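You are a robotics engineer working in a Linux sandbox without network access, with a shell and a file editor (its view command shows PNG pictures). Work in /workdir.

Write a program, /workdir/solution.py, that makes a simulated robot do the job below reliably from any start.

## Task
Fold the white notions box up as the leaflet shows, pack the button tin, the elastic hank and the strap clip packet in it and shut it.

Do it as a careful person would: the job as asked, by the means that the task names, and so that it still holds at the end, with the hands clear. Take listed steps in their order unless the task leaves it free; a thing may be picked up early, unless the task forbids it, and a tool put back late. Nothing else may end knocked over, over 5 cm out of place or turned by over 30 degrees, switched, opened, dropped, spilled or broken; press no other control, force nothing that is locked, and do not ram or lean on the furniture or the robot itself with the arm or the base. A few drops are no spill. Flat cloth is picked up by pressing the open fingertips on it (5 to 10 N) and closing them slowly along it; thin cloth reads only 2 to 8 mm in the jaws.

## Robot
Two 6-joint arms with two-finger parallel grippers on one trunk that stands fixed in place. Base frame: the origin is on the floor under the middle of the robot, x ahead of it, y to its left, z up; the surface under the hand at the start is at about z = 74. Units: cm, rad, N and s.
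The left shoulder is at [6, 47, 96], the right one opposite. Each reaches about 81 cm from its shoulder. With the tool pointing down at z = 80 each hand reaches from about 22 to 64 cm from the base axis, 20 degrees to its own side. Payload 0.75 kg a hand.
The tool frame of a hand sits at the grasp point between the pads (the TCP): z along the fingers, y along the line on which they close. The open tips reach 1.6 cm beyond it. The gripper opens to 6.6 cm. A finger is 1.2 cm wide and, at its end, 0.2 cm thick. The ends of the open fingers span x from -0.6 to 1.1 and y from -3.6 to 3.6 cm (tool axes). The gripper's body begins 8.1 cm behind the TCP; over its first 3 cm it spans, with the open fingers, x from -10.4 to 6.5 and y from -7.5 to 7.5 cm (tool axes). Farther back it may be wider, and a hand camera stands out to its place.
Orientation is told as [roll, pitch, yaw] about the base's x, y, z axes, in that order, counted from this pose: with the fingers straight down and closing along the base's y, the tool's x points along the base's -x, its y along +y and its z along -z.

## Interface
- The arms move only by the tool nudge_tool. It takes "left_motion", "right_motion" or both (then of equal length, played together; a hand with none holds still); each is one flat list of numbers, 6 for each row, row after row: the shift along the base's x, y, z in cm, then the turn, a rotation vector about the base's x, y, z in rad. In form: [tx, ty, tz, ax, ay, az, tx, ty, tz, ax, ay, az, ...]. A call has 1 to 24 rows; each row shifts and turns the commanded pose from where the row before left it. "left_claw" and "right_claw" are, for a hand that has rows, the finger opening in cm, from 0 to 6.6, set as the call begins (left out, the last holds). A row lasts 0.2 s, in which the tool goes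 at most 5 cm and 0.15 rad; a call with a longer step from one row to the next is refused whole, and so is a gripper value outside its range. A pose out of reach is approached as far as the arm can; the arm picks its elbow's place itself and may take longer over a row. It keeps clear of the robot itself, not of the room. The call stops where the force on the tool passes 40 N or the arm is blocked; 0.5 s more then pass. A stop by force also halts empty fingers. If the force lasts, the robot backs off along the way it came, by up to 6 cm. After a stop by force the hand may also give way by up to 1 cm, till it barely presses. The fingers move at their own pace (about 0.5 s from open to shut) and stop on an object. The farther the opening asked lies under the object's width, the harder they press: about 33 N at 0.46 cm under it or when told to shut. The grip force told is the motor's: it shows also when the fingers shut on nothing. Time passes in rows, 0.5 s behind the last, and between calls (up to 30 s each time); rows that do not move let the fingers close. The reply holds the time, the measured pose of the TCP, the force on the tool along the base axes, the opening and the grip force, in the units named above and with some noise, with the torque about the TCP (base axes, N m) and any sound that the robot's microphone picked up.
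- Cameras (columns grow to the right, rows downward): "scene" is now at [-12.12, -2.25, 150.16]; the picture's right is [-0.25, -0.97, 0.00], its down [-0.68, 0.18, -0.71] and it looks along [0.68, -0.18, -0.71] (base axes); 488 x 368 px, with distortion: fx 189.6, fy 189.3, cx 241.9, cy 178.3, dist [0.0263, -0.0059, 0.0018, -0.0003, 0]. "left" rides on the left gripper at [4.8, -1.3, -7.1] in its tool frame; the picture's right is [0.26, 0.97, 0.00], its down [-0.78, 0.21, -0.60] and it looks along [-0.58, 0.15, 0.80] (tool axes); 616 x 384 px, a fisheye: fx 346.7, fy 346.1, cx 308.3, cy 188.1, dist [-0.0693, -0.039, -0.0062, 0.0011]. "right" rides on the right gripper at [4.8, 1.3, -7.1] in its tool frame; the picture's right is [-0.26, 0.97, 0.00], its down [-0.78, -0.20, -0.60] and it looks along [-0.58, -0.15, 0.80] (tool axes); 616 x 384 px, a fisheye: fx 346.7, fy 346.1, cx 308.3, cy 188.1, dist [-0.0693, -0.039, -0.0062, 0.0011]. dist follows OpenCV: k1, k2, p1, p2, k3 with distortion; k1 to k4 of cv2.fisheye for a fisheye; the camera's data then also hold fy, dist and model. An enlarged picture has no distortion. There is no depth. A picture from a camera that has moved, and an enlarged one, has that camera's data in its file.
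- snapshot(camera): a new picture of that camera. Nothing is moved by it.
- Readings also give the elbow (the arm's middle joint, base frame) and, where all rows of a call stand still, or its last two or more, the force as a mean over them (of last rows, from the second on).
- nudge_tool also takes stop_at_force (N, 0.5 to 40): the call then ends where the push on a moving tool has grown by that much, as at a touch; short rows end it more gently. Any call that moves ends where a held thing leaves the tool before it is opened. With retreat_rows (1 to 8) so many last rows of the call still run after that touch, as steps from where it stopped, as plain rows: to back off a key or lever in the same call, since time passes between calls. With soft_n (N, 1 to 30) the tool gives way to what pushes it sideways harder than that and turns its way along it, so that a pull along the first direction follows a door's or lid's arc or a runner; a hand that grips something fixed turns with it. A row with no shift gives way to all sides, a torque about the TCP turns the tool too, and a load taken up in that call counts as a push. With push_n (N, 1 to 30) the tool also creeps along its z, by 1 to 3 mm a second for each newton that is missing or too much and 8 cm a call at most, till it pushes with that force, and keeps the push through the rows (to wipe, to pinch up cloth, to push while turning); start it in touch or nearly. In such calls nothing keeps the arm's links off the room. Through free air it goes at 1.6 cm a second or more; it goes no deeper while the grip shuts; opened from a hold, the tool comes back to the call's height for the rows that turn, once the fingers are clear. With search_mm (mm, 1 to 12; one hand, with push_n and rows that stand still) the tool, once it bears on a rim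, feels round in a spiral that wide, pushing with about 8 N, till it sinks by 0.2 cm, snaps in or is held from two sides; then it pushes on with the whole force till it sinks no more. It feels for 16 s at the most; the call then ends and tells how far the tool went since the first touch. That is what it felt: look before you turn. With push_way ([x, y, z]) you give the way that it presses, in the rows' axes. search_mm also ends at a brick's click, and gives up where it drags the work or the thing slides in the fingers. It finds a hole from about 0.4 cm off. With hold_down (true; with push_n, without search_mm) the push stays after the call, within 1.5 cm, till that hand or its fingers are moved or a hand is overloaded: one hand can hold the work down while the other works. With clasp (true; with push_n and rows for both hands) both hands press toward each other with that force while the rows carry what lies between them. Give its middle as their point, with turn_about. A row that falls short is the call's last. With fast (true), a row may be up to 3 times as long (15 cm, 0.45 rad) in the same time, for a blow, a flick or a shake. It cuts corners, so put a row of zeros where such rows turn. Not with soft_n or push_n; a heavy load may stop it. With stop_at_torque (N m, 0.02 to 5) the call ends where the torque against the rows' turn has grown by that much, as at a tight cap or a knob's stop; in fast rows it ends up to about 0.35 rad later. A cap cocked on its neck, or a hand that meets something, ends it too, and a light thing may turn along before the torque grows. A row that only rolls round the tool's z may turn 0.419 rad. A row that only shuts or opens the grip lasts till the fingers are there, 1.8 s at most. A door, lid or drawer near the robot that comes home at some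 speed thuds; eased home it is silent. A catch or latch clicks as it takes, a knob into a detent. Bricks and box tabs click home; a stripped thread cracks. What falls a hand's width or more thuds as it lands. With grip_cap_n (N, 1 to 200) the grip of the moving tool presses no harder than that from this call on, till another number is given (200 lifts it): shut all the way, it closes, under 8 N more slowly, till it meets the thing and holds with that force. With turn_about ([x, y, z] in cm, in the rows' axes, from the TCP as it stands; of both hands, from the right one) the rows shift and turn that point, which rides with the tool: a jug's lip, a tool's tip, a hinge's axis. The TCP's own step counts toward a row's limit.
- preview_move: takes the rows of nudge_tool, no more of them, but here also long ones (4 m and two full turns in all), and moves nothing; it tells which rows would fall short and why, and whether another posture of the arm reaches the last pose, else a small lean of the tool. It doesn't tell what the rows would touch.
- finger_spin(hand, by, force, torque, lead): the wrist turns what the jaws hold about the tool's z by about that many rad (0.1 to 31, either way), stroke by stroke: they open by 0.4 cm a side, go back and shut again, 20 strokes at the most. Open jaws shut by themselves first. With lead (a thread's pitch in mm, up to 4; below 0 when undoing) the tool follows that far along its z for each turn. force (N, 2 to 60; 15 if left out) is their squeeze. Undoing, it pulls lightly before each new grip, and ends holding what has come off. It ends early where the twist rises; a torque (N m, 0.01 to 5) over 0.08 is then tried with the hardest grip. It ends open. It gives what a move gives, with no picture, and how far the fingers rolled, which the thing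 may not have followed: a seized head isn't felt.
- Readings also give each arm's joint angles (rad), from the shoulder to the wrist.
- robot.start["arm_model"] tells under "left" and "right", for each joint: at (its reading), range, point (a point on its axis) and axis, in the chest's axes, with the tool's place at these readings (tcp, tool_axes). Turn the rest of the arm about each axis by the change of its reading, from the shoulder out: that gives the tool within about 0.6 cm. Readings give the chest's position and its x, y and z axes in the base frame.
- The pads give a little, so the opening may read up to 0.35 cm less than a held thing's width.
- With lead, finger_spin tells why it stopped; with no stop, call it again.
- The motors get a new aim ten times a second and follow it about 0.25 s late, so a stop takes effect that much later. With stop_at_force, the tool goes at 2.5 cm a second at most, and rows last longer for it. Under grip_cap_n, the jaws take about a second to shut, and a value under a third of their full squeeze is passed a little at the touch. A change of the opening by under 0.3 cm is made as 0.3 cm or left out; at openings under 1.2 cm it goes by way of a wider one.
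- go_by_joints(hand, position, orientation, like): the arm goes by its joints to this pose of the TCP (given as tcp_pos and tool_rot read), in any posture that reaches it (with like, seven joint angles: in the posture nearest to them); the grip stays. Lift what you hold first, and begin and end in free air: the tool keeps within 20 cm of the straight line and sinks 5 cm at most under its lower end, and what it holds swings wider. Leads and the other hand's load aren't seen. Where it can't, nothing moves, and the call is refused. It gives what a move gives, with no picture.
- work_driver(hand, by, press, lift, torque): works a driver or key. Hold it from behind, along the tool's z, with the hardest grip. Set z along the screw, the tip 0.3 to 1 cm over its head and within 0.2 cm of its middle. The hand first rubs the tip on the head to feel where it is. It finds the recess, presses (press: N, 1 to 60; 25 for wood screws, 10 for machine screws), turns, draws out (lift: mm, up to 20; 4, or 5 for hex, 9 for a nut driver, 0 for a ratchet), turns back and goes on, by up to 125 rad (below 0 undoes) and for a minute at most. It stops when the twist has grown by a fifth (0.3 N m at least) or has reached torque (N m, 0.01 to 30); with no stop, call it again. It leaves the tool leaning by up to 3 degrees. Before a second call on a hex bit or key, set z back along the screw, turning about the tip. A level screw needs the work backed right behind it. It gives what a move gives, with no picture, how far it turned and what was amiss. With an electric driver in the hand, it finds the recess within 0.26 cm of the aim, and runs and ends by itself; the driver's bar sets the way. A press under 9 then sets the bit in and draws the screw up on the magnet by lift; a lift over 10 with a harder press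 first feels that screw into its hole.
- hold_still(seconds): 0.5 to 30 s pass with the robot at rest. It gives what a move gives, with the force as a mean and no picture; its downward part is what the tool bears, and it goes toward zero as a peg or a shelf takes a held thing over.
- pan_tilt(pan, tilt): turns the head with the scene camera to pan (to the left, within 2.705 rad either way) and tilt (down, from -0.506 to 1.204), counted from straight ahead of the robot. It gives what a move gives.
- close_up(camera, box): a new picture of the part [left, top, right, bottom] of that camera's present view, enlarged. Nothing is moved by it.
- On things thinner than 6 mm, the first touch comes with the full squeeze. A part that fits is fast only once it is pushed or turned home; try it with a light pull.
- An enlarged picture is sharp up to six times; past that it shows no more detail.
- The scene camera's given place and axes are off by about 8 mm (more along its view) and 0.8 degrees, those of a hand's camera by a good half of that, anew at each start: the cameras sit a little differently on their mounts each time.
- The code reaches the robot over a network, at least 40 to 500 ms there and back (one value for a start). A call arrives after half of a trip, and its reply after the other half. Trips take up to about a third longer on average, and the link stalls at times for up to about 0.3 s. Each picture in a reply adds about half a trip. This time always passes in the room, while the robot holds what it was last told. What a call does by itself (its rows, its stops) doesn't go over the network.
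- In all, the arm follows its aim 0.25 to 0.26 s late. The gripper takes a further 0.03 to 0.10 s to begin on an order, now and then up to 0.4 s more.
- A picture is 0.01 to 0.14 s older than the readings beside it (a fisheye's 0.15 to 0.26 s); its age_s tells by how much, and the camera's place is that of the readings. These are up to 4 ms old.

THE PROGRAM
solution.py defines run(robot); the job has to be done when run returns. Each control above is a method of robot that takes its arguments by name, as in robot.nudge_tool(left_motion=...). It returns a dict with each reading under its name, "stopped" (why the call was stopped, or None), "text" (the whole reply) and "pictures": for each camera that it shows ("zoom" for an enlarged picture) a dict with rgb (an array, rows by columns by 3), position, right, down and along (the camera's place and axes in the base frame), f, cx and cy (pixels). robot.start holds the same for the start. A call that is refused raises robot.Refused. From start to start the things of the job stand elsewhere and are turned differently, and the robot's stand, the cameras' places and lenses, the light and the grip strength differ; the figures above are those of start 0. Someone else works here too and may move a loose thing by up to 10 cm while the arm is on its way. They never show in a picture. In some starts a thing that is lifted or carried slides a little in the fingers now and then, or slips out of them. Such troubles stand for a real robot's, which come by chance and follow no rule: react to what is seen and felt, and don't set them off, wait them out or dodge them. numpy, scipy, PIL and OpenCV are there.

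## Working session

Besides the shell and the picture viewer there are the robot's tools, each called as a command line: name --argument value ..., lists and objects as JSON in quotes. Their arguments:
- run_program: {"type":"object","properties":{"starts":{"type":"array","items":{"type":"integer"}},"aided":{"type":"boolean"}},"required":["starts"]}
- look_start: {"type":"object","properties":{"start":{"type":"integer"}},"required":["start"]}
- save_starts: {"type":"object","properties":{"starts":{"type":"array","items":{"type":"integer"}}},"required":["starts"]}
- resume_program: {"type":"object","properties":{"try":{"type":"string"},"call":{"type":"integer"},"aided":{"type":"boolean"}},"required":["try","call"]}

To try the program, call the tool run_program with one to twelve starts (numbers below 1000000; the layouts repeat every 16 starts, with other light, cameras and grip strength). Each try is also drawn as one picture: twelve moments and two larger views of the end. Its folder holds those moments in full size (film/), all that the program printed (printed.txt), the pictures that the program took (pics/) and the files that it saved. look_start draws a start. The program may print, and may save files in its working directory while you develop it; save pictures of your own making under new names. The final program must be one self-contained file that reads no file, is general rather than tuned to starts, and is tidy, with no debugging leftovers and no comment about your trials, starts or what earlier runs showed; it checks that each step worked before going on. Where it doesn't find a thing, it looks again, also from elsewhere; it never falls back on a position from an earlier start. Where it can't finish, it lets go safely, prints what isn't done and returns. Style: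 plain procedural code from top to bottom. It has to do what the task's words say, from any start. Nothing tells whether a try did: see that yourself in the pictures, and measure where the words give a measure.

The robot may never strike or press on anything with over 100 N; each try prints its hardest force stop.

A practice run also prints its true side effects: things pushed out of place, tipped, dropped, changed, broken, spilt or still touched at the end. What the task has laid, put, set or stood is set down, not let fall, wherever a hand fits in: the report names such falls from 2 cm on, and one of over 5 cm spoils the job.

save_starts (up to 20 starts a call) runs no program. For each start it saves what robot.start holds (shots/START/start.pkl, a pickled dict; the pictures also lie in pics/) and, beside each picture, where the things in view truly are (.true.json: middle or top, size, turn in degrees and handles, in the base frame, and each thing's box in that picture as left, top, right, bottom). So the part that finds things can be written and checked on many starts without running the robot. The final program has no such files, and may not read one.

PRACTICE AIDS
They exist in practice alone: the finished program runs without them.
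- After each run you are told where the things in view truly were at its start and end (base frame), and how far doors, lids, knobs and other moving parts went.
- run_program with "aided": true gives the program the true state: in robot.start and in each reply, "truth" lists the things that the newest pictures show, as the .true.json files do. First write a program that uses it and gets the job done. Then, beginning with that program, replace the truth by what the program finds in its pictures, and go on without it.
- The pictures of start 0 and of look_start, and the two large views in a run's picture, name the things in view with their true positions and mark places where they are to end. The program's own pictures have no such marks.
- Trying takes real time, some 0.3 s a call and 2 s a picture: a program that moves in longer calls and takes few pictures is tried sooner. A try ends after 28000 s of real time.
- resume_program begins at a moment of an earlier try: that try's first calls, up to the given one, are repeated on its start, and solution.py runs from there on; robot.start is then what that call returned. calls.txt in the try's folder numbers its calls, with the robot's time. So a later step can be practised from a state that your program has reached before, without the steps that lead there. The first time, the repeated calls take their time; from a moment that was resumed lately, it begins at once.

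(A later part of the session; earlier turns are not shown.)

```bash
cd /workdir; cat src/a_base.py src/b_model.py src/c_arm.py
```

```text
"""Fold the notions box, pack it and shut it.

Lengths are in cm, fold angles in degrees. In the box's own frame x points away from the robot,
y towards the double front wall and z up; the lid lies on the side of negative y.
"""
from types import SimpleNamespace

import cv2
import numpy as np
from scipy.ndimage import map_coordinates
from scipy.optimize import least_squares
from scipy.spatial import ConvexHull
from scipy.spatial.transform import Rotation

HANDS = ('left', 'right')
UP = np.array([0.0, 0.0, 1.0])
S = SimpleNamespace(clicks=0, holder=None)


class Trouble(Exception):
    """A step can't be finished."""


# ---------------------------------------------------------------- geometry

def unit(v):
    return np.asarray(v, float) / np.linalg.norm(v)


def turn(vector):
    return Rotation.from_rotvec(vector).as_matrix()


def turn_vector(matrix):
    return Rotation.from_matrix(matrix).as_rotvec()


def wrap(angle):
    return (angle + np.pi) % (2 * np.pi) - np.pi


def tool_axes(fingers, closing):
    """Tool axes for fingers that point one way and close, as nearly as they can, along another."""
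    z = unit(fingers)
    y = unit(np.asarray(closing, float) - z * np.dot(closing, z))
    return np.column_stack([np.cross(y, z), y, z])


def inside(points, outline):
    """Which of the points lie in the polygon."""
    a = np.asarray(outline, float)
    b = np.roll(a, -1, axis=0)
    x, y = points[:, :1], points[:, 1:2]
    crosses = (a[:, 1] > y) != (b[:, 1] > y)
    at = a[:, 0] + (y - a[:, 1]) * (b[:, 0] - a[:, 0]) / (b[:, 1] - a[:, 1] + 1e-12)
    return (crosses & (x < at)).sum(1) % 2 == 1


def mirror(points):
    return [(-x, y) for x, y in points[::-1]]


def both(half):
    return half + mirror(half)


def block(xs, ys, zs):
    return [(x, y, z) for x in xs for y in ys for z in zs]


# ---------------------------------------------------------------- the box

TABLE = 74.0
HALF = 0.15
SIDE = [(8.15, -8.35), (12.35, -8.35), (12.35, 8.35), (8.15, 8.35)]
FRONT_EAR = [(8.4, 8.32), (12.2, 8.32), (12.2, 11.78), (11.18, 13.8), (8.4, 13.8)]
BACK_EAR = [(8.4, -13.28), (11.2, -13.28), (12.18, -11.3), (12.18, -8.33), (8.4, -8.33)]
WING = [(7.7, -28.5), (11.15, -27.15), (11.15, -17.32), (10.52, -16.05), (9.83, -14.95), (9.07, -14.11),
        (8.35, -13.65), (7.7, -13.5)]
INNER_WALL = [(7.8, 13.63), (7.5, 17.6), (6.16, 17.6), (6.02, 17.9), (2.9, 17.9), (2.72, 17.6)]
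SLOT = [(2.65, 8.15), (6.25, 8.15), (6.25, 7.72), (2.65, 7.72)]

# Each panel of the flat blank: the panel it hangs on, a point of its crease, the way it runs from there, its outline.
PANELS = {
    'floor': (None, (0, 0), (0, 0), both([(8.15, -8.68), (8.15, 8.65)])),
    'far side': ('floor', (8.15, 0), (1, 0), SIDE),
    'near side': ('floor', (-8.15, 0), (-1, 0), mirror(SIDE)),
    'far front ear': ('far side', (10.3, 8.32), (0, 1), FRONT_EAR),
    'near front ear': ('near side', (-10.3, 8.32), (0, 1), mirror(FRONT_EAR)),
    'far back ear': ('far side', (10.3, -8.33), (0, -1), BACK_EAR),
    'near back ear': ('near side', (-10.3, -8.33), (0, -1), mirror(BACK_EAR)),
    'front wall': ('floor', (0, 8.65), (0, 1), both([(8.22, 8.65), (8.22, 12.95)])),
    'wall top': ('front wall', (0, 12.95), (0, 1), both([(7.8, 12.95), (7.8, 13.63)])),
    'inner wall': ('wall top', (0, 13.63), (0, 1), both(INNER_WALL)),
    'back wall': ('floor', (0, -8.68), (0, -1), both([(8.1, -12.98), (8.1, -8.68)])),
    'lid': ('back wall', (0, -12.98), (0, -1), both([(7.7, -29.28), (7.7, -12.98)])),
    'far wing': ('lid', (7.7, -21), (1, 0), WING),
    'near wing': ('lid', (-7.7, -21), (-1, 0), mirror(WING)),
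    'flap': ('lid', (0, -29.28), (0, -1), both([(6.05, -32.6), (7.16, -29.28)])),
}
NAMES = list(PANELS)
PIVOT = np.array([[*PANELS[n][1], 0.0] for n in NAMES])
HINGE = np.array([[PANELS[n][2][1], -PANELS[n][2][0], 0.0] for n in NAMES])


def ancestors(name):
    return [] if name is None else [name] + ancestors(PANELS[name][0])


CARRIES = np.array([[hinge in ancestors(panel) for hinge in NAMES] for panel in NAMES])


def cut_edges(step=0.35):
    """Points on both faces of the blank's cut edges: their panels, their places and the outward directions."""
    found = []
    loops = [(k, PANELS[n][3]) for k, n in enumerate(NAMES)] + [(0, SLOT), (0, mirror(SLOT))]
    for number, (k, outline) in enumerate(loops):
        for a, b in zip(np.array(outline), np.roll(outline, -1, axis=0)):
            length = np.linalg.norm(b - a)
            out = np.array([b[1] - a[1], a[0] - b[0]]) / length
            count = int(length / step + 0.3)
            for p in a + np.outer((np.arange(count) + 0.5) / max(count, 1), b - a):
                joined = any(inside((p + 0.08 * out)[None], PANELS[n][3])[0] for n in NAMES)
                if number >= len(NAMES) or not joined:
                    found += [[k, *p, level, *out, 0] for level in (-HALF, HALF)]
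    found = np.array(found)
    return found[:, 0].astype(int), found[:, 1:4], found[:, 4:7]


EDGE_PANEL, EDGE_AT, EDGE_OUT = cut_edges()


def panel_frames(place, folds):
    """The rotations and offsets that carry the flat panels into the base frame (folds in rad)."""
    turns = turn(HINGE * folds[:, None])
    Rs, ts = [turn(UP * place[2])], [np.array([place[0], place[1], TABLE + HALF])]
    for k in range(1, len(NAMES)):
        parent = NAMES.index(PANELS[NAMES[k]][0])
        Rs.append(Rs[parent] @ turns[k])
        ts.append(ts[parent] + Rs[parent] @ (PIVOT[k] - turns[k] @ PIVOT[k]))
    return np.array(Rs), np.array(ts)


def carried(frames, panels, points):
    return np.einsum('nij,nj->ni', frames[0][panels], points) + frames[1][panels]


def seen_edges(frames, eye):
    """Which edge points show a step from white card to the dark cut or the table, where, and along and across which ways."""
    Rs, ts = frames
    points = carried(frames, EDGE_PANEL, EDGE_AT)
    face = Rs[EDGE_PANEL, :, 2] * np.sign(EDGE_AT[:, 2:])
    out = np.einsum('nij,nj->ni', Rs[EDGE_PANEL], EDGE_OUT)
    sight = (eye - points) / np.linalg.norm(eye - points, axis=1)[:, None]
    own_face, cut = (face * sight).sum(1) > 0.12, (out * sight).sum(1) > 0.3
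    hidden, backed = np.zeros((2, len(points)), bool)
    for k, name in enumerate(NAMES):
        a, e = (points - ts[k]) @ Rs[k], (eye - ts[k]) @ Rs[k]
        for level in (-HALF, HALF):
            t = (level - a[:, 2]) / (e[2] - a[:, 2])
            hit = (EDGE_PANEL != k) & inside(a + t[:, None] * (e - a), PANELS[name][3])
            hidden |= hit & (t > 1e-4) & (t < 1)
            backed |= hit & (t < -1e-4) & (level * e[2] > 0)
    seen = ~hidden & np.where(cut, own_face | backed, own_face & ~backed)
    return seen, EDGE_AT * (1 - 0.25 * np.outer(cut, UP)), np.cross(out, face), np.where(cut[:, None], -face, out)


# ---------------------------------------------------------------- what is believed

# One vector holds the box's place, its folds, both arms' joint offsets and the head camera's error.
PLACE = slice(0, 3)
FOLDS = slice(3, 18)
OFFSET = {'left': slice(18, 24), 'right': slice(24, 30)}
HEAD = slice(30, 36)


def reset_belief():
    S.x = np.zeros(36)
    joints = np.radians([2.5, 0.6, 0.8, 5, 3, 4])
    S.cov = np.diag(np.r_[10, 10, 1, np.full(15, 0.004), joints, joints, 0.8, 0.8, 0.8, 0.015, 0.015, 0.015] ** 2)


def fold(name):
    return np.degrees(S.x[FOLDS][NAMES.index(name)])


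def fold_doubt(name):
    return np.degrees(np.sqrt(np.diag(S.cov)[FOLDS][NAMES.index(name)]))


def expect(name, angle, doubt):
    """Forget what was seen of a fold and take it to be at about this angle."""
    k = FOLDS.start + NAMES.index(name)
    S.x[k] = np.radians(angle)
    S.cov[k, :] = S.cov[:, k] = 0
    S.cov[k, k] = np.radians(doubt) ** 2


def loosen(shift, folds=0.0):
    """Allow for the box having slid, and its folds having changed, by about this much."""
    S.cov[PLACE, PLACE] += np.diag([shift, shift, shift / 10]) ** 2
    S.cov[FOLDS, FOLDS] += np.diag((np.abs(S.x[FOLDS]) > 0.1) * np.radians(folds)) ** 2


def box_axes():
    return turn(UP * S.x[2])


def at_box(point):
    """A point of the box's frame, whose z counts from the table, in the base frame."""
    return box_axes() @ np.asarray(point, float) + [S.x[0], S.x[1], TABLE]


def in_box(point):
    return (np.asarray(point, float) - [S.x[0], S.x[1], TABLE]) @ box_axes()


# ---------------------------------------------------------------- the arms

TIP = np.array([0.3, 0.0, 1.6])
FINGER = [(x, y, z) for z, xs, ys in ((1.6, (-0.2, 0.8), (0.0, 0.2)), (-3.7, (-2.05, 2.15), (0.45, 2.1)),
                                      (-5.4, (-2.75, 3.25), (0.6, 2.8)), (-8.0, (-2.15, 2.65), (0.6, 2.8)))
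          for x in xs for y in ys]
HAND_BODY = [block((-2.3, 2.8), (-7.7, 7.7), (-11, -8)), block((-3, 3.5), (-3, 3), (-22, -8)),
             block((-10.5, 0), (-2.8, 2.8), (-15.5, -9.5)), block((2, 6.3), (-2.6, 2.6), (-9.5, -5.8))]
OPEN = 6.6
STIFFNESS = np.array([84.0, 275.0, 290.0, 47.0, 90.0, 10.0])


def load_arm(hand):
    model = S.robot.start['arm_model'][hand]
    used = [k for k, axis in enumerate(model['axis']) if np.any(axis)]
    chest = np.array(S.robot.start['chest position'])
    return SimpleNamespace(
        used=used, at=np.array(model['at'])[used], range=np.array(model['range'])[used],
        axis=np.array([unit(model['axis'][k]) for k in used]), point=np.array(model['point'])[used] + chest,
        tcp=np.array(model['tcp']) + chest, axes=Rotation.from_matrix(np.array(model['tool_axes']).T).as_matrix(),
        aim=None, lead=None, push=None, bend=None, sent=None, moves=0, slack=np.zeros(6), mount=None)


def chain(hand, q):
    """The TCP, the tool axes, and the joints' axes and points at these joint angles."""
    arm = S.arm[hand]
    R, t, axes, points = np.eye(3), np.zeros(3), [], []
    for axis, point, T in zip(arm.axis, arm.point, turn(arm.axis * (q - arm.at)[:, None])):
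        axes.append(R @ axis)
        points.append(R @ point + t)
        t, R = t + R @ (point - T @ point), R @ T
    return R @ arm.tcp + t, R @ arm.axes, np.array(axes), np.array(points)


def solve_joints(hand, pose, q):
    """Joint angles near q for a pose of the TCP, and by how much they miss it."""
    low, high = S.arm[hand].range.T
    for _ in range(50):
        p, R, axes, points = chain(hand, q)
        miss = np.r_[pose[0] - p, 20 * turn_vector(pose[1] @ R.T)]
        if np.abs(miss).max() < 2e-3:
            break
        J = np.vstack([np.cross(axes, p - points).T, 20 * axes.T])
        step = np.linalg.solve(J.T @ J + 0.1 * np.eye(6), J.T @ miss)
        q = np.clip(q + step / max(1.0, np.abs(step).max() / 0.3), low + 0.12, high - 0.12)
    return q, np.abs(miss).max()


def posture(hand, pose):
    """Joint angles for a pose anywhere in reach, with the wrist not flipped; None if there are none."""
    for roll in (0.0, 2.0, -2.0):
        q, miss = solve_joints(hand, pose, np.array([0.7, 0.5, 1.2, 0.0, 1.2, roll]))
        if miss < 0.02 and abs(q[3]) < 2.0:
            return q
    return None


def ease(hand, poses):
    """The least margin, in rad, that the poses leave to a stretched arm, a straight wrist and the joints' ends."""
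    low, high = S.arm[hand].range.T
    q, least = posture(hand, poses[0]), 0.5
    if q is None:
        return -1.0
    for pose in poses:
        q, miss = solve_joints(hand, pose, q)
        least = min(least, q[2] - 0.25, abs(q[4]) - 0.1, (q - low).min(), (high - q).min(), 0.5 - 10 * miss)
    return least


def easiest(hand, choices, poses_for):
    """The choice whose poses the arm takes most easily; the earlier choices are preferred."""
    return choices[int(np.argmax([ease(hand, poses_for(c)) - 0.02 * k for k, c in enumerate(choices)]))]


def read_pose(hand):
    angles = Rotation.from_euler('xyz', S.reading[hand + '_tool_rot']).as_matrix()
    return np.array(S.reading[hand + '_tcp_pos'], float), angles @ np.diag([-1.0, 1.0, -1.0])


def read_joints(hand):
    """The motors' joint angles, worked out from the pose reading, which is the finer one."""
    return solve_joints(hand, read_pose(hand), np.array(S.reading[hand + '_joint angles'])[S.arm[hand].used])[0]


def offset(hand):
    return S.x[OFFSET[hand]] + S.arm[hand].slack


def pose_now(hand):
    """Where the TCP truly is."""
    return chain(hand, read_joints(hand) + offset(hand))[:2]


def pose_aimed(hand):
    """Where the TCP would be if nothing were in its way."""
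    return chain(hand, S.arm[hand].aim + offset(hand))[:2]


def tip_now(hand, point=TIP):
    p, R = pose_now(hand)
    return p + R @ point


def opening(hand):
    return S.reading[hand + '_grip_width']


def note(reply):
    if 'left_tcp_pos' in reply:
        S.reading = reply
    S.clicks += sum(line.count('click') for line in reply['text'].splitlines() if line.startswith('heard'))
    return reply


def give(hand, q):
    """How far the joints sag under the arm's weight, and how far friction lets them lag."""
    p, R, axes, points = chain(hand, q)
    elbow, grip = (np.cross(axes, centre - points)[:, 2] / 100 for centre in (points[2], p - 10 * R[:, 2]))
    sag = -np.array([0, 1.98, 0.99, 5.88, 3.07, 0]) * grip - [0, 1.32 * elbow[1], 0, 0, 0, 0]
    return np.radians(sag), np.radians([0.04, 0.13 + 1.4 * abs(grip[1]), 0.42, 0.2, 0.18, 0.22])


def bend_for(hand, q, force):
    """How far the joints have to be told beyond their angles for the fingertips to push with this force."""
    p, R, axes, points = chain(hand, q)
    return np.cross(axes, (p + R @ TIP - points) / 100) @ force / STIFFNESS


def command_for(hand, q):
    """The pose to ask for, so that the motors come to rest at these angles."""
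    arm = S.arm[hand]
    return chain(hand, q + arm.bend + arm.lead - give(hand, q)[0])[:2]


def start_from_here(hand):
    """Take the arm's aim to be where it stands."""
    arm = S.arm[hand]
    arm.aim, arm.moves = read_joints(hand), 0
    arm.lead, arm.push, arm.bend = np.zeros(6), np.zeros(3), np.zeros(6)
    arm.sent = command_for(hand, arm.aim)


def in_free_air(hand):
    """After a move on which the hand touched nothing, learn what the arm was truly told."""
    arm = S.arm[hand]
    q = read_joints(hand)
    gain = 1.0 if arm.moves == 0 else 0.5
    p, R = command_for(hand, q)
    arm.sent = arm.sent[0] + gain * (p - arm.sent[0]), turn(gain * turn_vector(R @ arm.sent[1].T)) @ arm.sent[1]
    arm.aim, arm.moves = q, arm.moves + 1


def drive(paths, claws=None, pushes=None, **options):
    """Play paths of true joint angles, one set to a row, leading each joint by its sag, friction and load.

    A hand's push is given row by row, or as one force that is reached within three rows.
    Returns why the motion was stopped, or None.
    """
    count = max(len(path) for path in paths.values())
    forces = {}
    for hand in paths:
        now, goal = S.arm[hand].push, (pushes or {}).get(hand, S.arm[hand].push)
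        ramp = np.minimum(1, np.arange(1, count + 1) / min(3, count))
        forces[hand] = goal if np.ndim(goal) == 2 else now + np.outer(ramp, goal - now)
    for first in range(0, count, 24):
        call = dict(options)
        for hand, path in paths.items():
            arm, rows = S.arm[hand], []
            for k in range(first, min(first + 24, count)):
                aim, arm.push = path[min(k, len(path) - 1)] - offset(hand), forces[hand][min(k, len(forces[hand]) - 1)]
                lag, bend = give(hand, aim)[1], bend_for(hand, aim, arm.push)
                arm.lead = np.clip(arm.lead + 8 * (aim + bend - arm.aim - arm.bend), -lag, lag)
                arm.aim, arm.bend = aim, bend
                p, R = command_for(hand, aim)
                step, swing = p - arm.sent[0], turn_vector(R @ arm.sent[1].T)
                over = max(1.0, np.linalg.norm(step) / 4.9, np.linalg.norm(swing) / 0.148)
                arm.sent = arm.sent[0] + step / over, turn(swing / over) @ arm.sent[1]
                rows += [*step / over, *swing / over]
            call[hand + '_motion'] = [float(v) for v in rows]
            if claws and hand in claws:
                call[hand + '_claw'] = float(claws[hand])
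        stopped = note(S.robot.nudge_tool(**call))['stopped']
        if stopped:
            for hand in HANDS:
                start_from_here(hand)
            return stopped
    return None


def line_path(hand, poses, pace):
    """Joint angles along straight lines through the poses, at this many cm to a row."""
    q = S.arm[hand].aim + offset(hand)
    p, R = chain(hand, q)[:2]
    path = []
    for p_next, R_next in poses:
        swing = turn_vector(R_next @ R.T)
        count = max(1, int(np.ceil(max(np.linalg.norm(p_next - p) / pace, np.linalg.norm(swing) / min(0.11, 0.1 * pace)))))
        for t in np.arange(1, count + 1) / count:
            q, miss = solve_joints(hand, (p + t * (p_next - p), turn(t * swing) @ R), q)
            if miss > 0.5:
                raise Trouble(f'the {hand} hand does not reach {np.round(p_next, 1)}')
            path.append(q)
        p, R = p_next, R_next
    return path


def glide(hand, poses, pace=1.0, claw=None, push=None, **options):
    claws, pushes = (None if value is None else {hand: value} for value in (claw, push))
    return drive({hand: line_path(hand, poses, pace)}, claws, pushes, **options)


def follow(hand, steps, claw=None, **options):
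    """Play poses, one to a row, each with the force that the fingertips are to push with there."""
    q, path = S.arm[hand].aim + offset(hand), []
    for pose, _ in steps:
        q, miss = solve_joints(hand, pose, q)
        if miss > 0.5:
            raise Trouble(f'the {hand} hand does not reach {np.round(pose[0], 1)}')
        path.append(q)
    forces = np.array([force for _, force in steps])
    return drive({hand: path}, None if claw is None else {hand: claw}, {hand: forces}, **options)


def shift(hand, by, pace=1.0, **options):
    p, R = pose_aimed(hand)
    return glide(hand, [(p + by, R)], pace, **options)


def settle(hand, pose, within=0.17, tries=3):
    """Correct the hand, which touches nothing, until it stands at the pose."""
    for _ in range(tries):
        p, R = pose_now(hand)
        if np.linalg.norm(pose[0] - p) < within and np.linalg.norm(turn_vector(pose[1] @ R.T)) < 0.02:
            return
        glide(hand, [pose], 1.5)
        in_free_air(hand)


def joint_path(hand, pose):
    """Joint angles from here to a pose, with all joints turning evenly."""
    goal = posture(hand, pose)
    if goal is None:
        raise Trouble(f'the {hand} hand does not reach {np.round(pose[0], 1)}')
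    start = S.arm[hand].aim + offset(hand)
    fine = [chain(hand, start + t * (goal - start))[:2] for t in np.linspace(0, 1, 11)]
    rate = max(max(np.linalg.norm(b[0] - a[0]) / 3.5, np.linalg.norm(turn_vector(b[1] @ a[1].T)) / 0.115)
               for a, b in zip(fine, fine[1:]))
    count = max(1, int(np.ceil(10 * rate)))
    return [start + (goal - start) * k / count for k in range(1, count + 1)]


def travel(poses, claws=None):
    """Swing one or both hands through free air."""
    stopped = drive({hand: joint_path(hand, pose) for hand, pose in poses.items()}, claws)
    for hand in poses:
        in_free_air(hand)
    return stopped


def box_pose(point, fingers, closing, on_hand=TIP):
    """The pose that puts a point of the hand at a point of the box, with directions in the box's frame."""
    R = box_axes() @ tool_axes(fingers, closing)
    return at_box(point) - R @ on_hand, R
```

```bash
cd /workdir; cat src/d_vision.py src/e_start.py
```

```text
# ---------------------------------------------------------------- cameras

MOUNT_AT = np.array([4.82, 1.28, -7.09])
MOUNT_AXES = np.array([[-0.2560, 0.9667, 0.0], [-0.7758, -0.2054, -0.5966], [-0.5767, -0.1528, 0.8026]]).T


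def project(cam, points):
    """Pixels of points of the base frame."""
    d = np.atleast_2d(points) - cam['position']
    x, y, z = d @ cam['right'], d @ cam['down'], d @ cam['along']
    k = cam.get('dist')
    if cam.get('model') == 'fisheye':
        r = np.hypot(x, y) + 1e-12
        t = np.minimum(np.arctan2(r, z), 1.25)
        scale = t * (1 + k[0] * t ** 2 + k[1] * t ** 4 + k[2] * t ** 6 + k[3] * t ** 8) / r
        u, v = x * scale, y * scale
    else:
        u, v = x / z, y / z
        if cam.get('model') == 'radial':
            r2 = u * u + v * v
            scale = 1 + k[0] * r2 + k[1] * r2 ** 2 + k[4] * r2 ** 3
            u, v = (u * scale + 2 * k[2] * u * v + k[3] * (r2 + 2 * u * u),
                    v * scale + k[2] * (r2 + 2 * v * v) + 2 * k[3] * u * v)
    return np.column_stack([cam['cx'] + cam['f'] * u, cam['cy'] + cam.get('fy', cam['f']) * v])


def placed(picture, position, axes):
    return dict(picture, position=position, right=axes[:, 0], down=axes[:, 1], along=axes[:, 2])


def in_view(cam, points, border=4):
    rows, cols = cam['rgb'].shape[:2]
    u, v = project(cam, points).T
    d = points - cam['position']
    ahead = d @ cam['along'] > 0.52 * np.linalg.norm(d, axis=1)
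    return ahead & (u > border) & (u < cols - 1 - border) & (v > border) & (v < rows - 1 - border)


def hidden_by(solid, eye, points, margin):
    """Which of the sight lines to the points pass through the convex solid."""
    planes = ConvexHull(solid).equations
    start = planes[:, :3] @ eye + planes[:, 3] - margin
    rate = (points - eye) @ planes[:, :3].T
    t = -start / np.where(np.abs(rate) < 1e-9, 1e-9, rate)
    return np.where(rate < 0, t, 0).max(1).clip(0) < np.where(rate >= 0, t, 1).min(1).clip(None, 1)


def finger_solids(width):
    return [np.array([(x, side * (y + width / 2), z) for x, y, z in FINGER]) for side in (-1, 1)]


def robot_solids(hand):
    """Convex pieces of an arm and its hand, as they stand now."""
    p, R, _, points = chain(hand, read_joints(hand) + offset(hand))
    solids = [np.array(s) @ R.T + p for s in finger_solids(opening(hand)) + HAND_BODY]
    cube = np.array(block((-4, 4), (-4, 4), (-4, 4)))
    return solids + [np.vstack([points[a] + cube, points[b] + cube]) for a, b in ((1, 2), (2, 4))]


def shade(picture, colours=(0.0, 0.0, 1.0)):
    """Log brightness; in blue, unless told otherwise, where the card's brown cut is dark."""
    return np.log(cv2.GaussianBlur((picture['rgb'] @ colours).astype(np.float32), (0, 0), 0.7) + 8)


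def find_edges(image, at, normal, reach):
    """Along each normal, the best step from light to dark: its offset, its height and its light side."""
    offsets = np.arange(-reach - 2, reach + 2.1, 0.5)
    q = at[:, None] + offsets[None, :, None] * normal[:, None]
    line = map_coordinates(image, [q[..., 1], q[..., 0]], order=1, mode='nearest')
    drop, offsets = line[:, :-4] - line[:, 4:], offsets[2:-2]
    peak = (drop[:, 1:-1] >= drop[:, :-2]) & (drop[:, 1:-1] >= drop[:, 2:])
    k = (peak * np.minimum(drop[:, 1:-1], 0.35) * np.exp(-0.5 * (offsets[1:-1] / reach) ** 2)).argmax(1) + 1
    i = np.arange(len(k))
    a, b, c = drop[i, k - 1], drop[i, k], drop[i, k + 1]
    between = 0.5 * np.clip(0.5 * (a - c) / (a - 2 * b + c - 1e-9), -1, 1)
    return offsets[k] + between, b * peak[i, k - 1], line[i, k - 1]


def edge_normals(cam, points, along, out):
    """Pixels of edge points and the normals there that point to the outer side."""
    at = project(cam, points)
    tangent = project(cam, points + 0.01 * along) - at
    normal = np.column_stack([tangent[:, 1], -tangent[:, 0]]) / (np.linalg.norm(tangent, axis=1)[:, None] + 1e-12)
    return at, normal * np.sign(((project(cam, points + 0.01 * out) - at) * normal).sum(1))[:, None]


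def finger_edges(width):
    """Points on the outline of the open fingertips in the tool frame, and the ways along and into them."""
    points, along, inward = [], [], []
    for side in (-1, 1):
        for start, way, length, into in (((0.785, width / 2 + 0.2, 1.6), (0.229, 0.349, -1), 2.6, (-1, 0, 0)),
                                         ((-0.183, width / 2, 1.6), (-0.344, 0.09, -1), 2.6, (0, 1, 0)),
                                         ((-0.183, width / 2, 1.6), (1, 0, 0), 0.97, (0, 1, 0))):
            flip = np.array([1, side, 1])
            for t in np.arange(0.15, length - 0.1, 0.12):
                points.append(flip * (np.array(start) + t * np.array(way)))
                along.append(flip * way)
                inward.append(flip * into)
    return np.array(points), np.array(along), np.array(inward)


def find_mount(hand, picture):
    """Where the hand's camera sits, from the outline of the open fingers; None if that isn't clear."""
    flip = np.diag([1.0, 1.0 if hand == 'right' else -1.0, 1.0])
    axes = flip @ MOUNT_AXES @ np.diag([flip[1, 1], 1.0, 1.0])
    points, along, inward = finger_edges(opening(hand))
    image = shade(picture, (0.33, 0.34, 0.33))
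    prior = np.diag(1 / np.array([0.3, 0.3, 0.7, 0.005, 0.005, 0.007]) ** 2)

    def camera(e):
        return placed(picture, flip @ MOUNT_AT + axes @ e[:3], axes @ turn(e[3:]))

    best = (0.6, None)
    for depth in (0.0, 1.0, -1.0):
        e = np.array([0, 0, depth, 0, 0, 0])
        for reach in (30, 18, 10, 5, 3, 2):
            at, normal = edge_normals(camera(e), points, along, inward)
            found, height, _ = find_edges(image, at, normal, reach)
            target, scale = at + found[:, None] * normal, max(0.5, reach / 4)
            for _ in range(3):
                miss, *nudged = [((project(camera(e + d), points) - target) * normal).sum(1)
                                 for d in [np.zeros(6), *(1e-5 * np.eye(6))]]
                J = (np.array(nudged) - miss).T / 1e-5
                weight = (height > 0.12) / (scale ** 2 + miss ** 2)
                e = e - np.linalg.solve(J.T @ (weight[:, None] * J) + prior, J.T @ (weight * miss) + prior @ e)
        share = np.mean((height > 0.12) & (np.abs(miss) < 1))
        if share > best[0]:
            best = (share, (camera(e)['position'], axes @ turn(e[3:])))
    return best[1]


def take(camera):
    """A picture, with what is needed to work out where it was taken from."""
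    picture = dict(note(S.robot.snapshot(camera=camera))['pictures'][camera], source=camera)
    picture['solids'] = [s for hand in HANDS if hand != camera for s in robot_solids(hand)]
    if camera == 'scene':
        S.overview = picture
    else:
        picture.update(joints=read_joints(camera), width=opening(camera))
    return picture


def take_close(centre, half_width):
    """An enlarged picture from the head camera, round a point of the base frame."""
    cam = camera_of(S.overview, S.x)[0]
    u, v = project(cam, centre)[0]
    w = half_width * cam['f'] / ((centre - cam['position']) @ cam['along'])
    rows, cols = cam['rgb'].shape[:2]
    u, v = np.clip(u, w, cols - w), np.clip(v, 0.75 * w, rows - 0.75 * w)
    box = [int(u - w), int(v - 0.75 * w), int(u + w), int(v + 0.75 * w)]
    picture = dict(note(S.robot.close_up(camera='scene', box=box))['pictures']['zoom'], source='scene')
    picture['solids'] = [s for hand in HANDS for s in robot_solids(hand)]
    return picture


def camera_of(picture, x, slack=0.0):
    """The camera of a picture as it truly stood, the own fingers before it, and the axes of its errors."""
    hand = picture['source']
    if hand == 'scene':
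        position = picture['position'] + x[HEAD][:3]
        axes = turn(x[HEAD][3:]) @ np.column_stack([picture['right'], picture['down'], picture['along']])
        return placed(picture, position, axes), [], (np.eye(3), np.tile(position, (3, 1)))
    p, R, axes, points = chain(hand, picture['joints'] + x[OFFSET[hand]] + slack)
    at, mount = S.arm[hand].mount
    return placed(picture, p + R @ at, R @ mount), [s @ R.T + p for s in finger_solids(picture['width'])], (axes, points)


# ---------------------------------------------------------------- seeing the box

SLACK = np.radians([0.12, 0.15, 0.25, 0.25, 0.3, 0.3])


def box_edges(picture, x, slack, margin):
    """The visible edge points: their numbers, places on their panels, pixels and normals towards the dark side."""
    cam, fingers, _ = camera_of(picture, x, slack)
    frames = panel_frames(x[PLACE], x[FOLDS])
    seen, local, along, dark = seen_edges(frames, cam['position'])
    points = carried(frames, EDGE_PANEL, local)
    seen &= in_view(cam, points)
    for solid in fingers:
        seen &= ~hidden_by(solid, cam['position'], points, margin)
    for solid in picture['solids']:
        seen &= ~hidden_by(solid, cam['position'], points, margin + 0.2)
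    return (np.flatnonzero(seen), local[seen], *edge_normals(cam, points[seen], along[seen], dark[seen]))


def edge_rates(picture, x, slack, which, local, normal):
    """Pixels of edge points, how they move along their normals with each unknown, and pixels per cm."""
    cam, _, (axes, pivots) = camera_of(picture, x, slack)
    frames = panel_frames(x[PLACE], x[FOLDS])
    panels = EDGE_PANEL[which]
    points = carried(frames, panels, local)
    at = project(cam, points)
    slope = np.column_stack([((project(cam, points + 1e-3 * e) - at) * normal).sum(1) * 1e3 for e in np.eye(3)])

    def about(axes, pivots):
        return np.einsum('nki,ni->nk', np.cross(axes[None], points[:, None] - pivots[None]), slope)

    J = np.zeros((len(points), len(x) + 6))
    J[:, :2] = slope[:, :2]
    J[:, 2:3] = about(UP[None], frames[1][:1])
    hinges = np.einsum('kij,kj->ki', frames[0], HINGE)
    J[:, FOLDS] = about(hinges, carried(frames, np.arange(len(NAMES)), PIVOT)) * CARRIES[panels]
    if picture['source'] == 'scene':
        J[:, HEAD] = -np.hstack([slope, about(axes, pivots)])
    else:
        J[:, OFFSET[picture['source']]] = J[:, -6:] = -about(axes, pivots)
    return at, J, np.linalg.norm(slope, axis=1)


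def fit_box(picture, start, reach):
    """Fit the belief to a picture from a first guess, searching this many pixels for each edge."""
    size = len(S.x)
    mean = np.r_[S.x, np.zeros(6)]
    prior = np.zeros((size + 6, size + 6))
    prior[:size, :size] = np.linalg.inv(S.cov)
    prior[size:, size:] = np.diag(SLACK ** -2)
    z = np.r_[start, np.zeros(6)]
    image = shade(picture)
    lit = np.percentile(image, 97) - 1.2
    fit = SimpleNamespace(share=0.0, count=0, score=-np.inf, picture=picture)
    for reach in [r for r in (40, 30, 20, 12, 8, 5, 3, 2, 2) if r <= reach]:
        which, local, at, normal = box_edges(picture, z[:size], z[size:], 0.1 + 0.01 * reach)
        if len(which) < 25:
            return fit
        found, height, light = find_edges(image, at, normal, reach)
        target, clear = at + found[:, None] * normal, (height > 0.12) & (light > lit)
        for _ in range(3):
            at, J, zoom = edge_rates(picture, z[:size], z[size:], which, local, normal)
            miss = ((at - target) * normal).sum(1)
            spread = np.hypot(max(0.4, reach / 4), 0.025 * zoom)
            weight = clear / (spread ** 2 + miss ** 2) / 6
            information = J.T @ (weight[:, None] * J) + prior
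            z = z - np.linalg.solve(information, J.T @ (weight * miss) + prior @ (z - mean))
    fit.x, fit.slack, fit.cov = z[:size], z[size:], np.linalg.inv(information)[:size, :size]
    fit.which, fit.at, fit.good = which, at, clear & (np.abs(miss) < 2.4 * spread)
    fit.share, fit.count = fit.good.mean(), fit.good.sum()
    fit.surprise = np.sqrt((z - mean) @ prior @ (z - mean))
    fit.score = fit.count - (~fit.good).sum() - fit.surprise ** 2
    return fit


def shows(fit, name):
    """Whether a fit rests on enough edge points of a panel and of those that hang on it."""
    good = fit.good[CARRIES[EDGE_PANEL[fit.which], NAMES.index(name)]]
    return good.sum() >= 6 and good.mean() > 0.6


def best_fit(picture, guesses=({},), tries=14):
    """The best of several fits. They start from guesses of some folds' angles and from places strewn widely."""
    for name, angle in guesses[0].items():
        expect(name, angle, 40)
    narrow = np.ones(len(S.x))
    narrow[[FOLDS.start + NAMES.index(name) for name in guesses[0]]] = 0.15
    strew = narrow[:, None] * np.linalg.cholesky(S.cov) @ np.random.default_rng(0).standard_normal((len(S.x), tries))
    best = None
    for n in range(tries):
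        start = S.x + strew[:, n] * (n >= len(guesses))
        for name, angle in guesses[n % len(guesses)].items():
            start[FOLDS.start + NAMES.index(name)] += np.radians(angle - fold(name))
        fit = fit_box(picture, start, 30)
        if best is None or fit.score > best.score:
            best = fit
        if n + 1 >= len(guesses) and best.share > 0.88 and best.surprise < 4 and all(shows(best, k) for k in guesses[0]):
            break
    return best


def accept(fit):
    S.x, S.cov = fit.x, fit.cov
    if fit.picture['source'] != 'scene':
        S.arm[fit.picture['source']].slack = fit.slack


GRID = 0.5
GRID_CORNER = np.array([5.0, -65.0])
GRID_SHAPE = (150, 260)


def from_above(cam, image, level):
    """An image resampled on a grid at this height: rows run along x, columns along y."""
    cells = np.indices(GRID_SHAPE).reshape(2, -1).T * GRID + GRID_CORNER
    pixels = project(cam, np.column_stack([cells, np.full(len(cells), level)])).astype(np.float32)
    return cv2.remap(image, pixels.reshape(*GRID_SHAPE, 2), None, cv2.INTER_LINEAR)


def cover(shapes, eye, level):
    """The cells of the grid that these outlines cover for the eye."""
    mask = np.zeros(GRID_SHAPE, np.uint8)
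    for points in shapes:
        flat = eye[:2] + (points - eye)[:, :2] * ((level - eye[2]) / (points[:, 2:] - eye[2]))
        cells = ((flat - GRID_CORNER) / GRID)[:, ::-1]
        cv2.fillConvexPoly(mask, cv2.convexHull((cells * 16).astype(np.int32)), 1, shift=4)
    return mask


def box_outlines(place):
    Rs, ts = panel_frames(place, S.x[FOLDS])
    return [np.array(PANELS[name][3]) @ Rs[k][:, :2].T + ts[k] for k, name in enumerate(NAMES)]


def search_box(picture, swing, within):
    """The place at which the box's outline matches a picture of the head camera best."""
    cam, level = camera_of(picture, S.x)[0], TABLE + 2 * HALF
    image = from_above(cam, shade(picture), level)
    dark, light = np.percentile(image[50:100, 70:190], [25, 85])
    image = np.clip((image - (dark + light) / 2) / (light - dark), -0.35, 0.35)
    image[cover(picture['solids'], cam['position'], level) > 0] = 0
    spectrum = np.fft.rfft2(image)
    shifts = np.stack(np.meshgrid(*[np.fft.fftfreq(n, 1 / n) * GRID for n in GRID_SHAPE], indexing='ij'), -1)
    best = (-np.inf, None)
    for yaw in S.x[2] + np.radians(np.arange(-swing, swing + 1, 2.0)):
        mask = cover(box_outlines(np.r_[S.x[:2], yaw]), cam['position'], level).astype(np.float32)
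        rim = mask - cv2.GaussianBlur(mask, (0, 0), 3)
        score = np.fft.irfft2(spectrum * np.conj(np.fft.rfft2(rim)), GRID_SHAPE)
        score[np.linalg.norm(shifts, axis=2) > within] = -np.inf
        if score.max() > best[0]:
            best = (score.max(), np.r_[S.x[:2] + shifts.reshape(-1, 2)[score.argmax()], yaw])
    return best[1]


def find_box(guesses=({},), swing=30, within=14):
    """Find the box with the head camera, wherever near its last place it now lies."""
    S.x[PLACE] = search_box(take('scene'), swing, within)
    loosen(2.0)
    fit = best_fit(take_close(at_box([0, -7, 0]), 32), guesses)
    if fit.share < 0.6 or fit.count < 60:
        return False
    accept(fit)
    return True


def look(camera, guesses=({},)):
    """Bring the belief up to date from a new picture; tells whether the box and the folds guessed at were seen."""
    picture = take(camera) if camera in HANDS else take_close(*camera)
    fit = best_fit(picture, guesses)
    if fit.share < 0.78:
        before = S.x.copy(), S.cov.copy()
        again = best_fit(picture, guesses) if find_box(guesses) else fit
        if again.score > fit.score:
            fit = again
        else:
            S.x, S.cov = before
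    if fit.share < 0.6 or fit.count < 40:
        return False
    accept(fit)
    return all(shows(fit, name) for name in guesses[0])


def see_box():
    """Bring the box's place up to date with the head camera."""
    loosen(0.5, 1.0)
    if not look((at_box([0, -7, 0]), 32)):
        raise Trouble('the box is not to be seen')
# ---------------------------------------------------------------- getting about

SIGN = {'left': 1, 'right': -1}
SHOULDER = {hand: np.array([6.0, 47.0 * SIGN[hand], 96.0]) for hand in HANDS}
WORK_PLACE = np.array([38.0, 3.5, 0.0])


def leaning(hand, point, lean):
    """Tool axes that lean by this many degrees towards the hand's shoulder, with the wrist not rolled."""
    away = unit((point - SHOULDER[hand]) * [1, 1, 0])
    return tool_axes(away * np.sin(np.radians(lean)) - UP * np.cos(np.radians(lean)), np.cross(UP, away))


def tip_pose(point, R):
    return point - R @ TIP, R


def raised(pose, by):
    return pose[0] + by * UP, pose[1]


def rise(hand, height):
    """Go straight up until the fingertips are this high over the table."""
    pose = pose_aimed(hand)
    missing = TABLE + height - (pose[0] + pose[1] @ TIP)[2]
    if missing > 0.3:
        glide(hand, [raised(pose, missing)], 2.0, push=0)
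        in_free_air(hand)


def go(hand, pose, claw=None, height=9.0):
    """Swing the hand to a pose in free air by way of this height, over whatever stands between."""
    rise(hand, height)
    missing = max(0.0, TABLE + height - (pose[0] + pose[1] @ TIP)[2])
    stopped = travel({hand: raised(pose, missing)}, None if claw is None else {hand: claw})
    if missing and not stopped:
        stopped = glide(hand, [pose], 2.0)
        in_free_air(hand)
    if stopped:
        raise Trouble(f'the {hand} hand was stopped on its way')


def park(*hands):
    for hand in hands:
        rise(hand, 9.0)
    travel({hand: (np.array([28.0, 36.0 * SIGN[hand], 100.0]), tool_axes(-UP, [0, 1, 0])) for hand in hands})


# ---------------------------------------------------------------- getting ready

def get_ready():
    """Find the blank, and learn from looks at it where each hand truly is."""
    travel({hand: (np.array([28.0, 36.0 * SIGN[hand], 100.0]), tool_axes(-UP, [0, 1, 0])) for hand in HANDS},
           dict.fromkeys(HANDS, OPEN))
    for pan in (0.0, 0.25, -0.25):
        note(S.robot.pan_tilt(pan=pan, tilt=0.9))
        S.x[PLACE] = 42.0, 3.0, 0.0
        if find_box(swing=70, within=25):
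            break
    else:
        raise Trouble('the flat box is not to be seen')
    for hand in HANDS:
        s, seen = SIGN[hand], 0
        for point, fingers, closing in (([36, 8 * s, 94], [0.15, -0.25 * s, -1], [s, 0.6, 0]),
                                        ([36, 4 * s, 84], [0.2, -0.35 * s, -1], [s, 0.6, 0]),
                                        ([33, 6 * s, 82], [0.05, -0.1 * s, -1], [0, 1, 0]),
                                        ([40, 4 * s, 82], [0.3, -0.5 * s, -1], [s, -0.4, 0])):
            travel({hand: tip_pose(np.array(point, float), tool_axes(fingers, closing))})
            if S.arm[hand].mount is None:
                S.arm[hand].mount = find_mount(hand, take(hand))
            seen += S.arm[hand].mount is not None and look(hand)
        if seen < 2:
            raise Trouble(f'the {hand} hand does not see the box')
        park(hand)


def slide_blank(goal):
    """Press a fingertip of each hand on the flat blank and slide it to where both reach all of it."""
    spots = {'left': np.array([0.0, 6.0, 0.0]), 'right': np.array([0.0, -20.0, 0.0])}

    def spot(hand, place):
        return turn(UP * place[2]) @ spots[hand] + [*place[:2], TABLE + 2 * HALF]

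    def paths(points, pace):
        return {hand: line_path(hand, [tip_pose(p, axes[hand]) for p in points[hand]], pace) for hand in HANDS}

    for _ in range(5):
        start = S.x[PLACE].copy()
        if np.linalg.norm(start[:2] - goal[:2]) < 1.0 and abs(start[2] - goal[2]) < 0.06:
            return
        axes = {hand: easiest(hand, [leaning(hand, spot(hand, start), lean) for lean in (0, 8, 16, 24, 32)],
                              lambda R: [tip_pose(spot(hand, place), R) for place in (start, goal)]) for hand in HANDS}
        travel({hand: tip_pose(spot(hand, start) + 5 * UP, axes[hand]) for hand in HANDS}, dict.fromkeys(HANDS, 0.0))
        loosen(0.2)
        if not look((at_box([0, -7, 0]), 32)) or np.linalg.norm(S.x[:2] - start[:2]) > 1.5:
            continue
        start = S.x[PLACE].copy()
        steps = int(max(np.linalg.norm(goal[:2] - start[:2]), 20 * abs(goal[2] - start[2])) / 0.7) + 2
        drive(paths({hand: [spot(hand, start)] for hand in HANDS}, 1.0))
        drive(paths({hand: [spot(hand, p) for p in [start] * 2 + list(np.linspace(start, goal, steps))]
                     for hand in HANDS}, 3.0), pushes=dict.fromkeys(HANDS, -5 * UP))
        for _ in range(2):
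            aimed = {hand: pose_aimed(hand)[0] + axes[hand] @ TIP for hand in HANDS}
            drive(paths({hand: [aimed[hand] + (spot(hand, goal) - tip_now(hand)) * [1, 1, 0]] for hand in HANDS}, 0.5))
        drive(paths({hand: [spot(hand, goal)] * 2 + [spot(hand, goal) + 5 * UP] for hand in HANDS}, 1.5),
              pushes=dict.fromkeys(HANDS, 0))
        for hand in HANDS:
            in_free_air(hand)
        S.x[PLACE] = goal
        loosen(2.0)
        look((at_box([0, -7, 0]), 32))
    raise Trouble('the flat box does not slide into reach')
```

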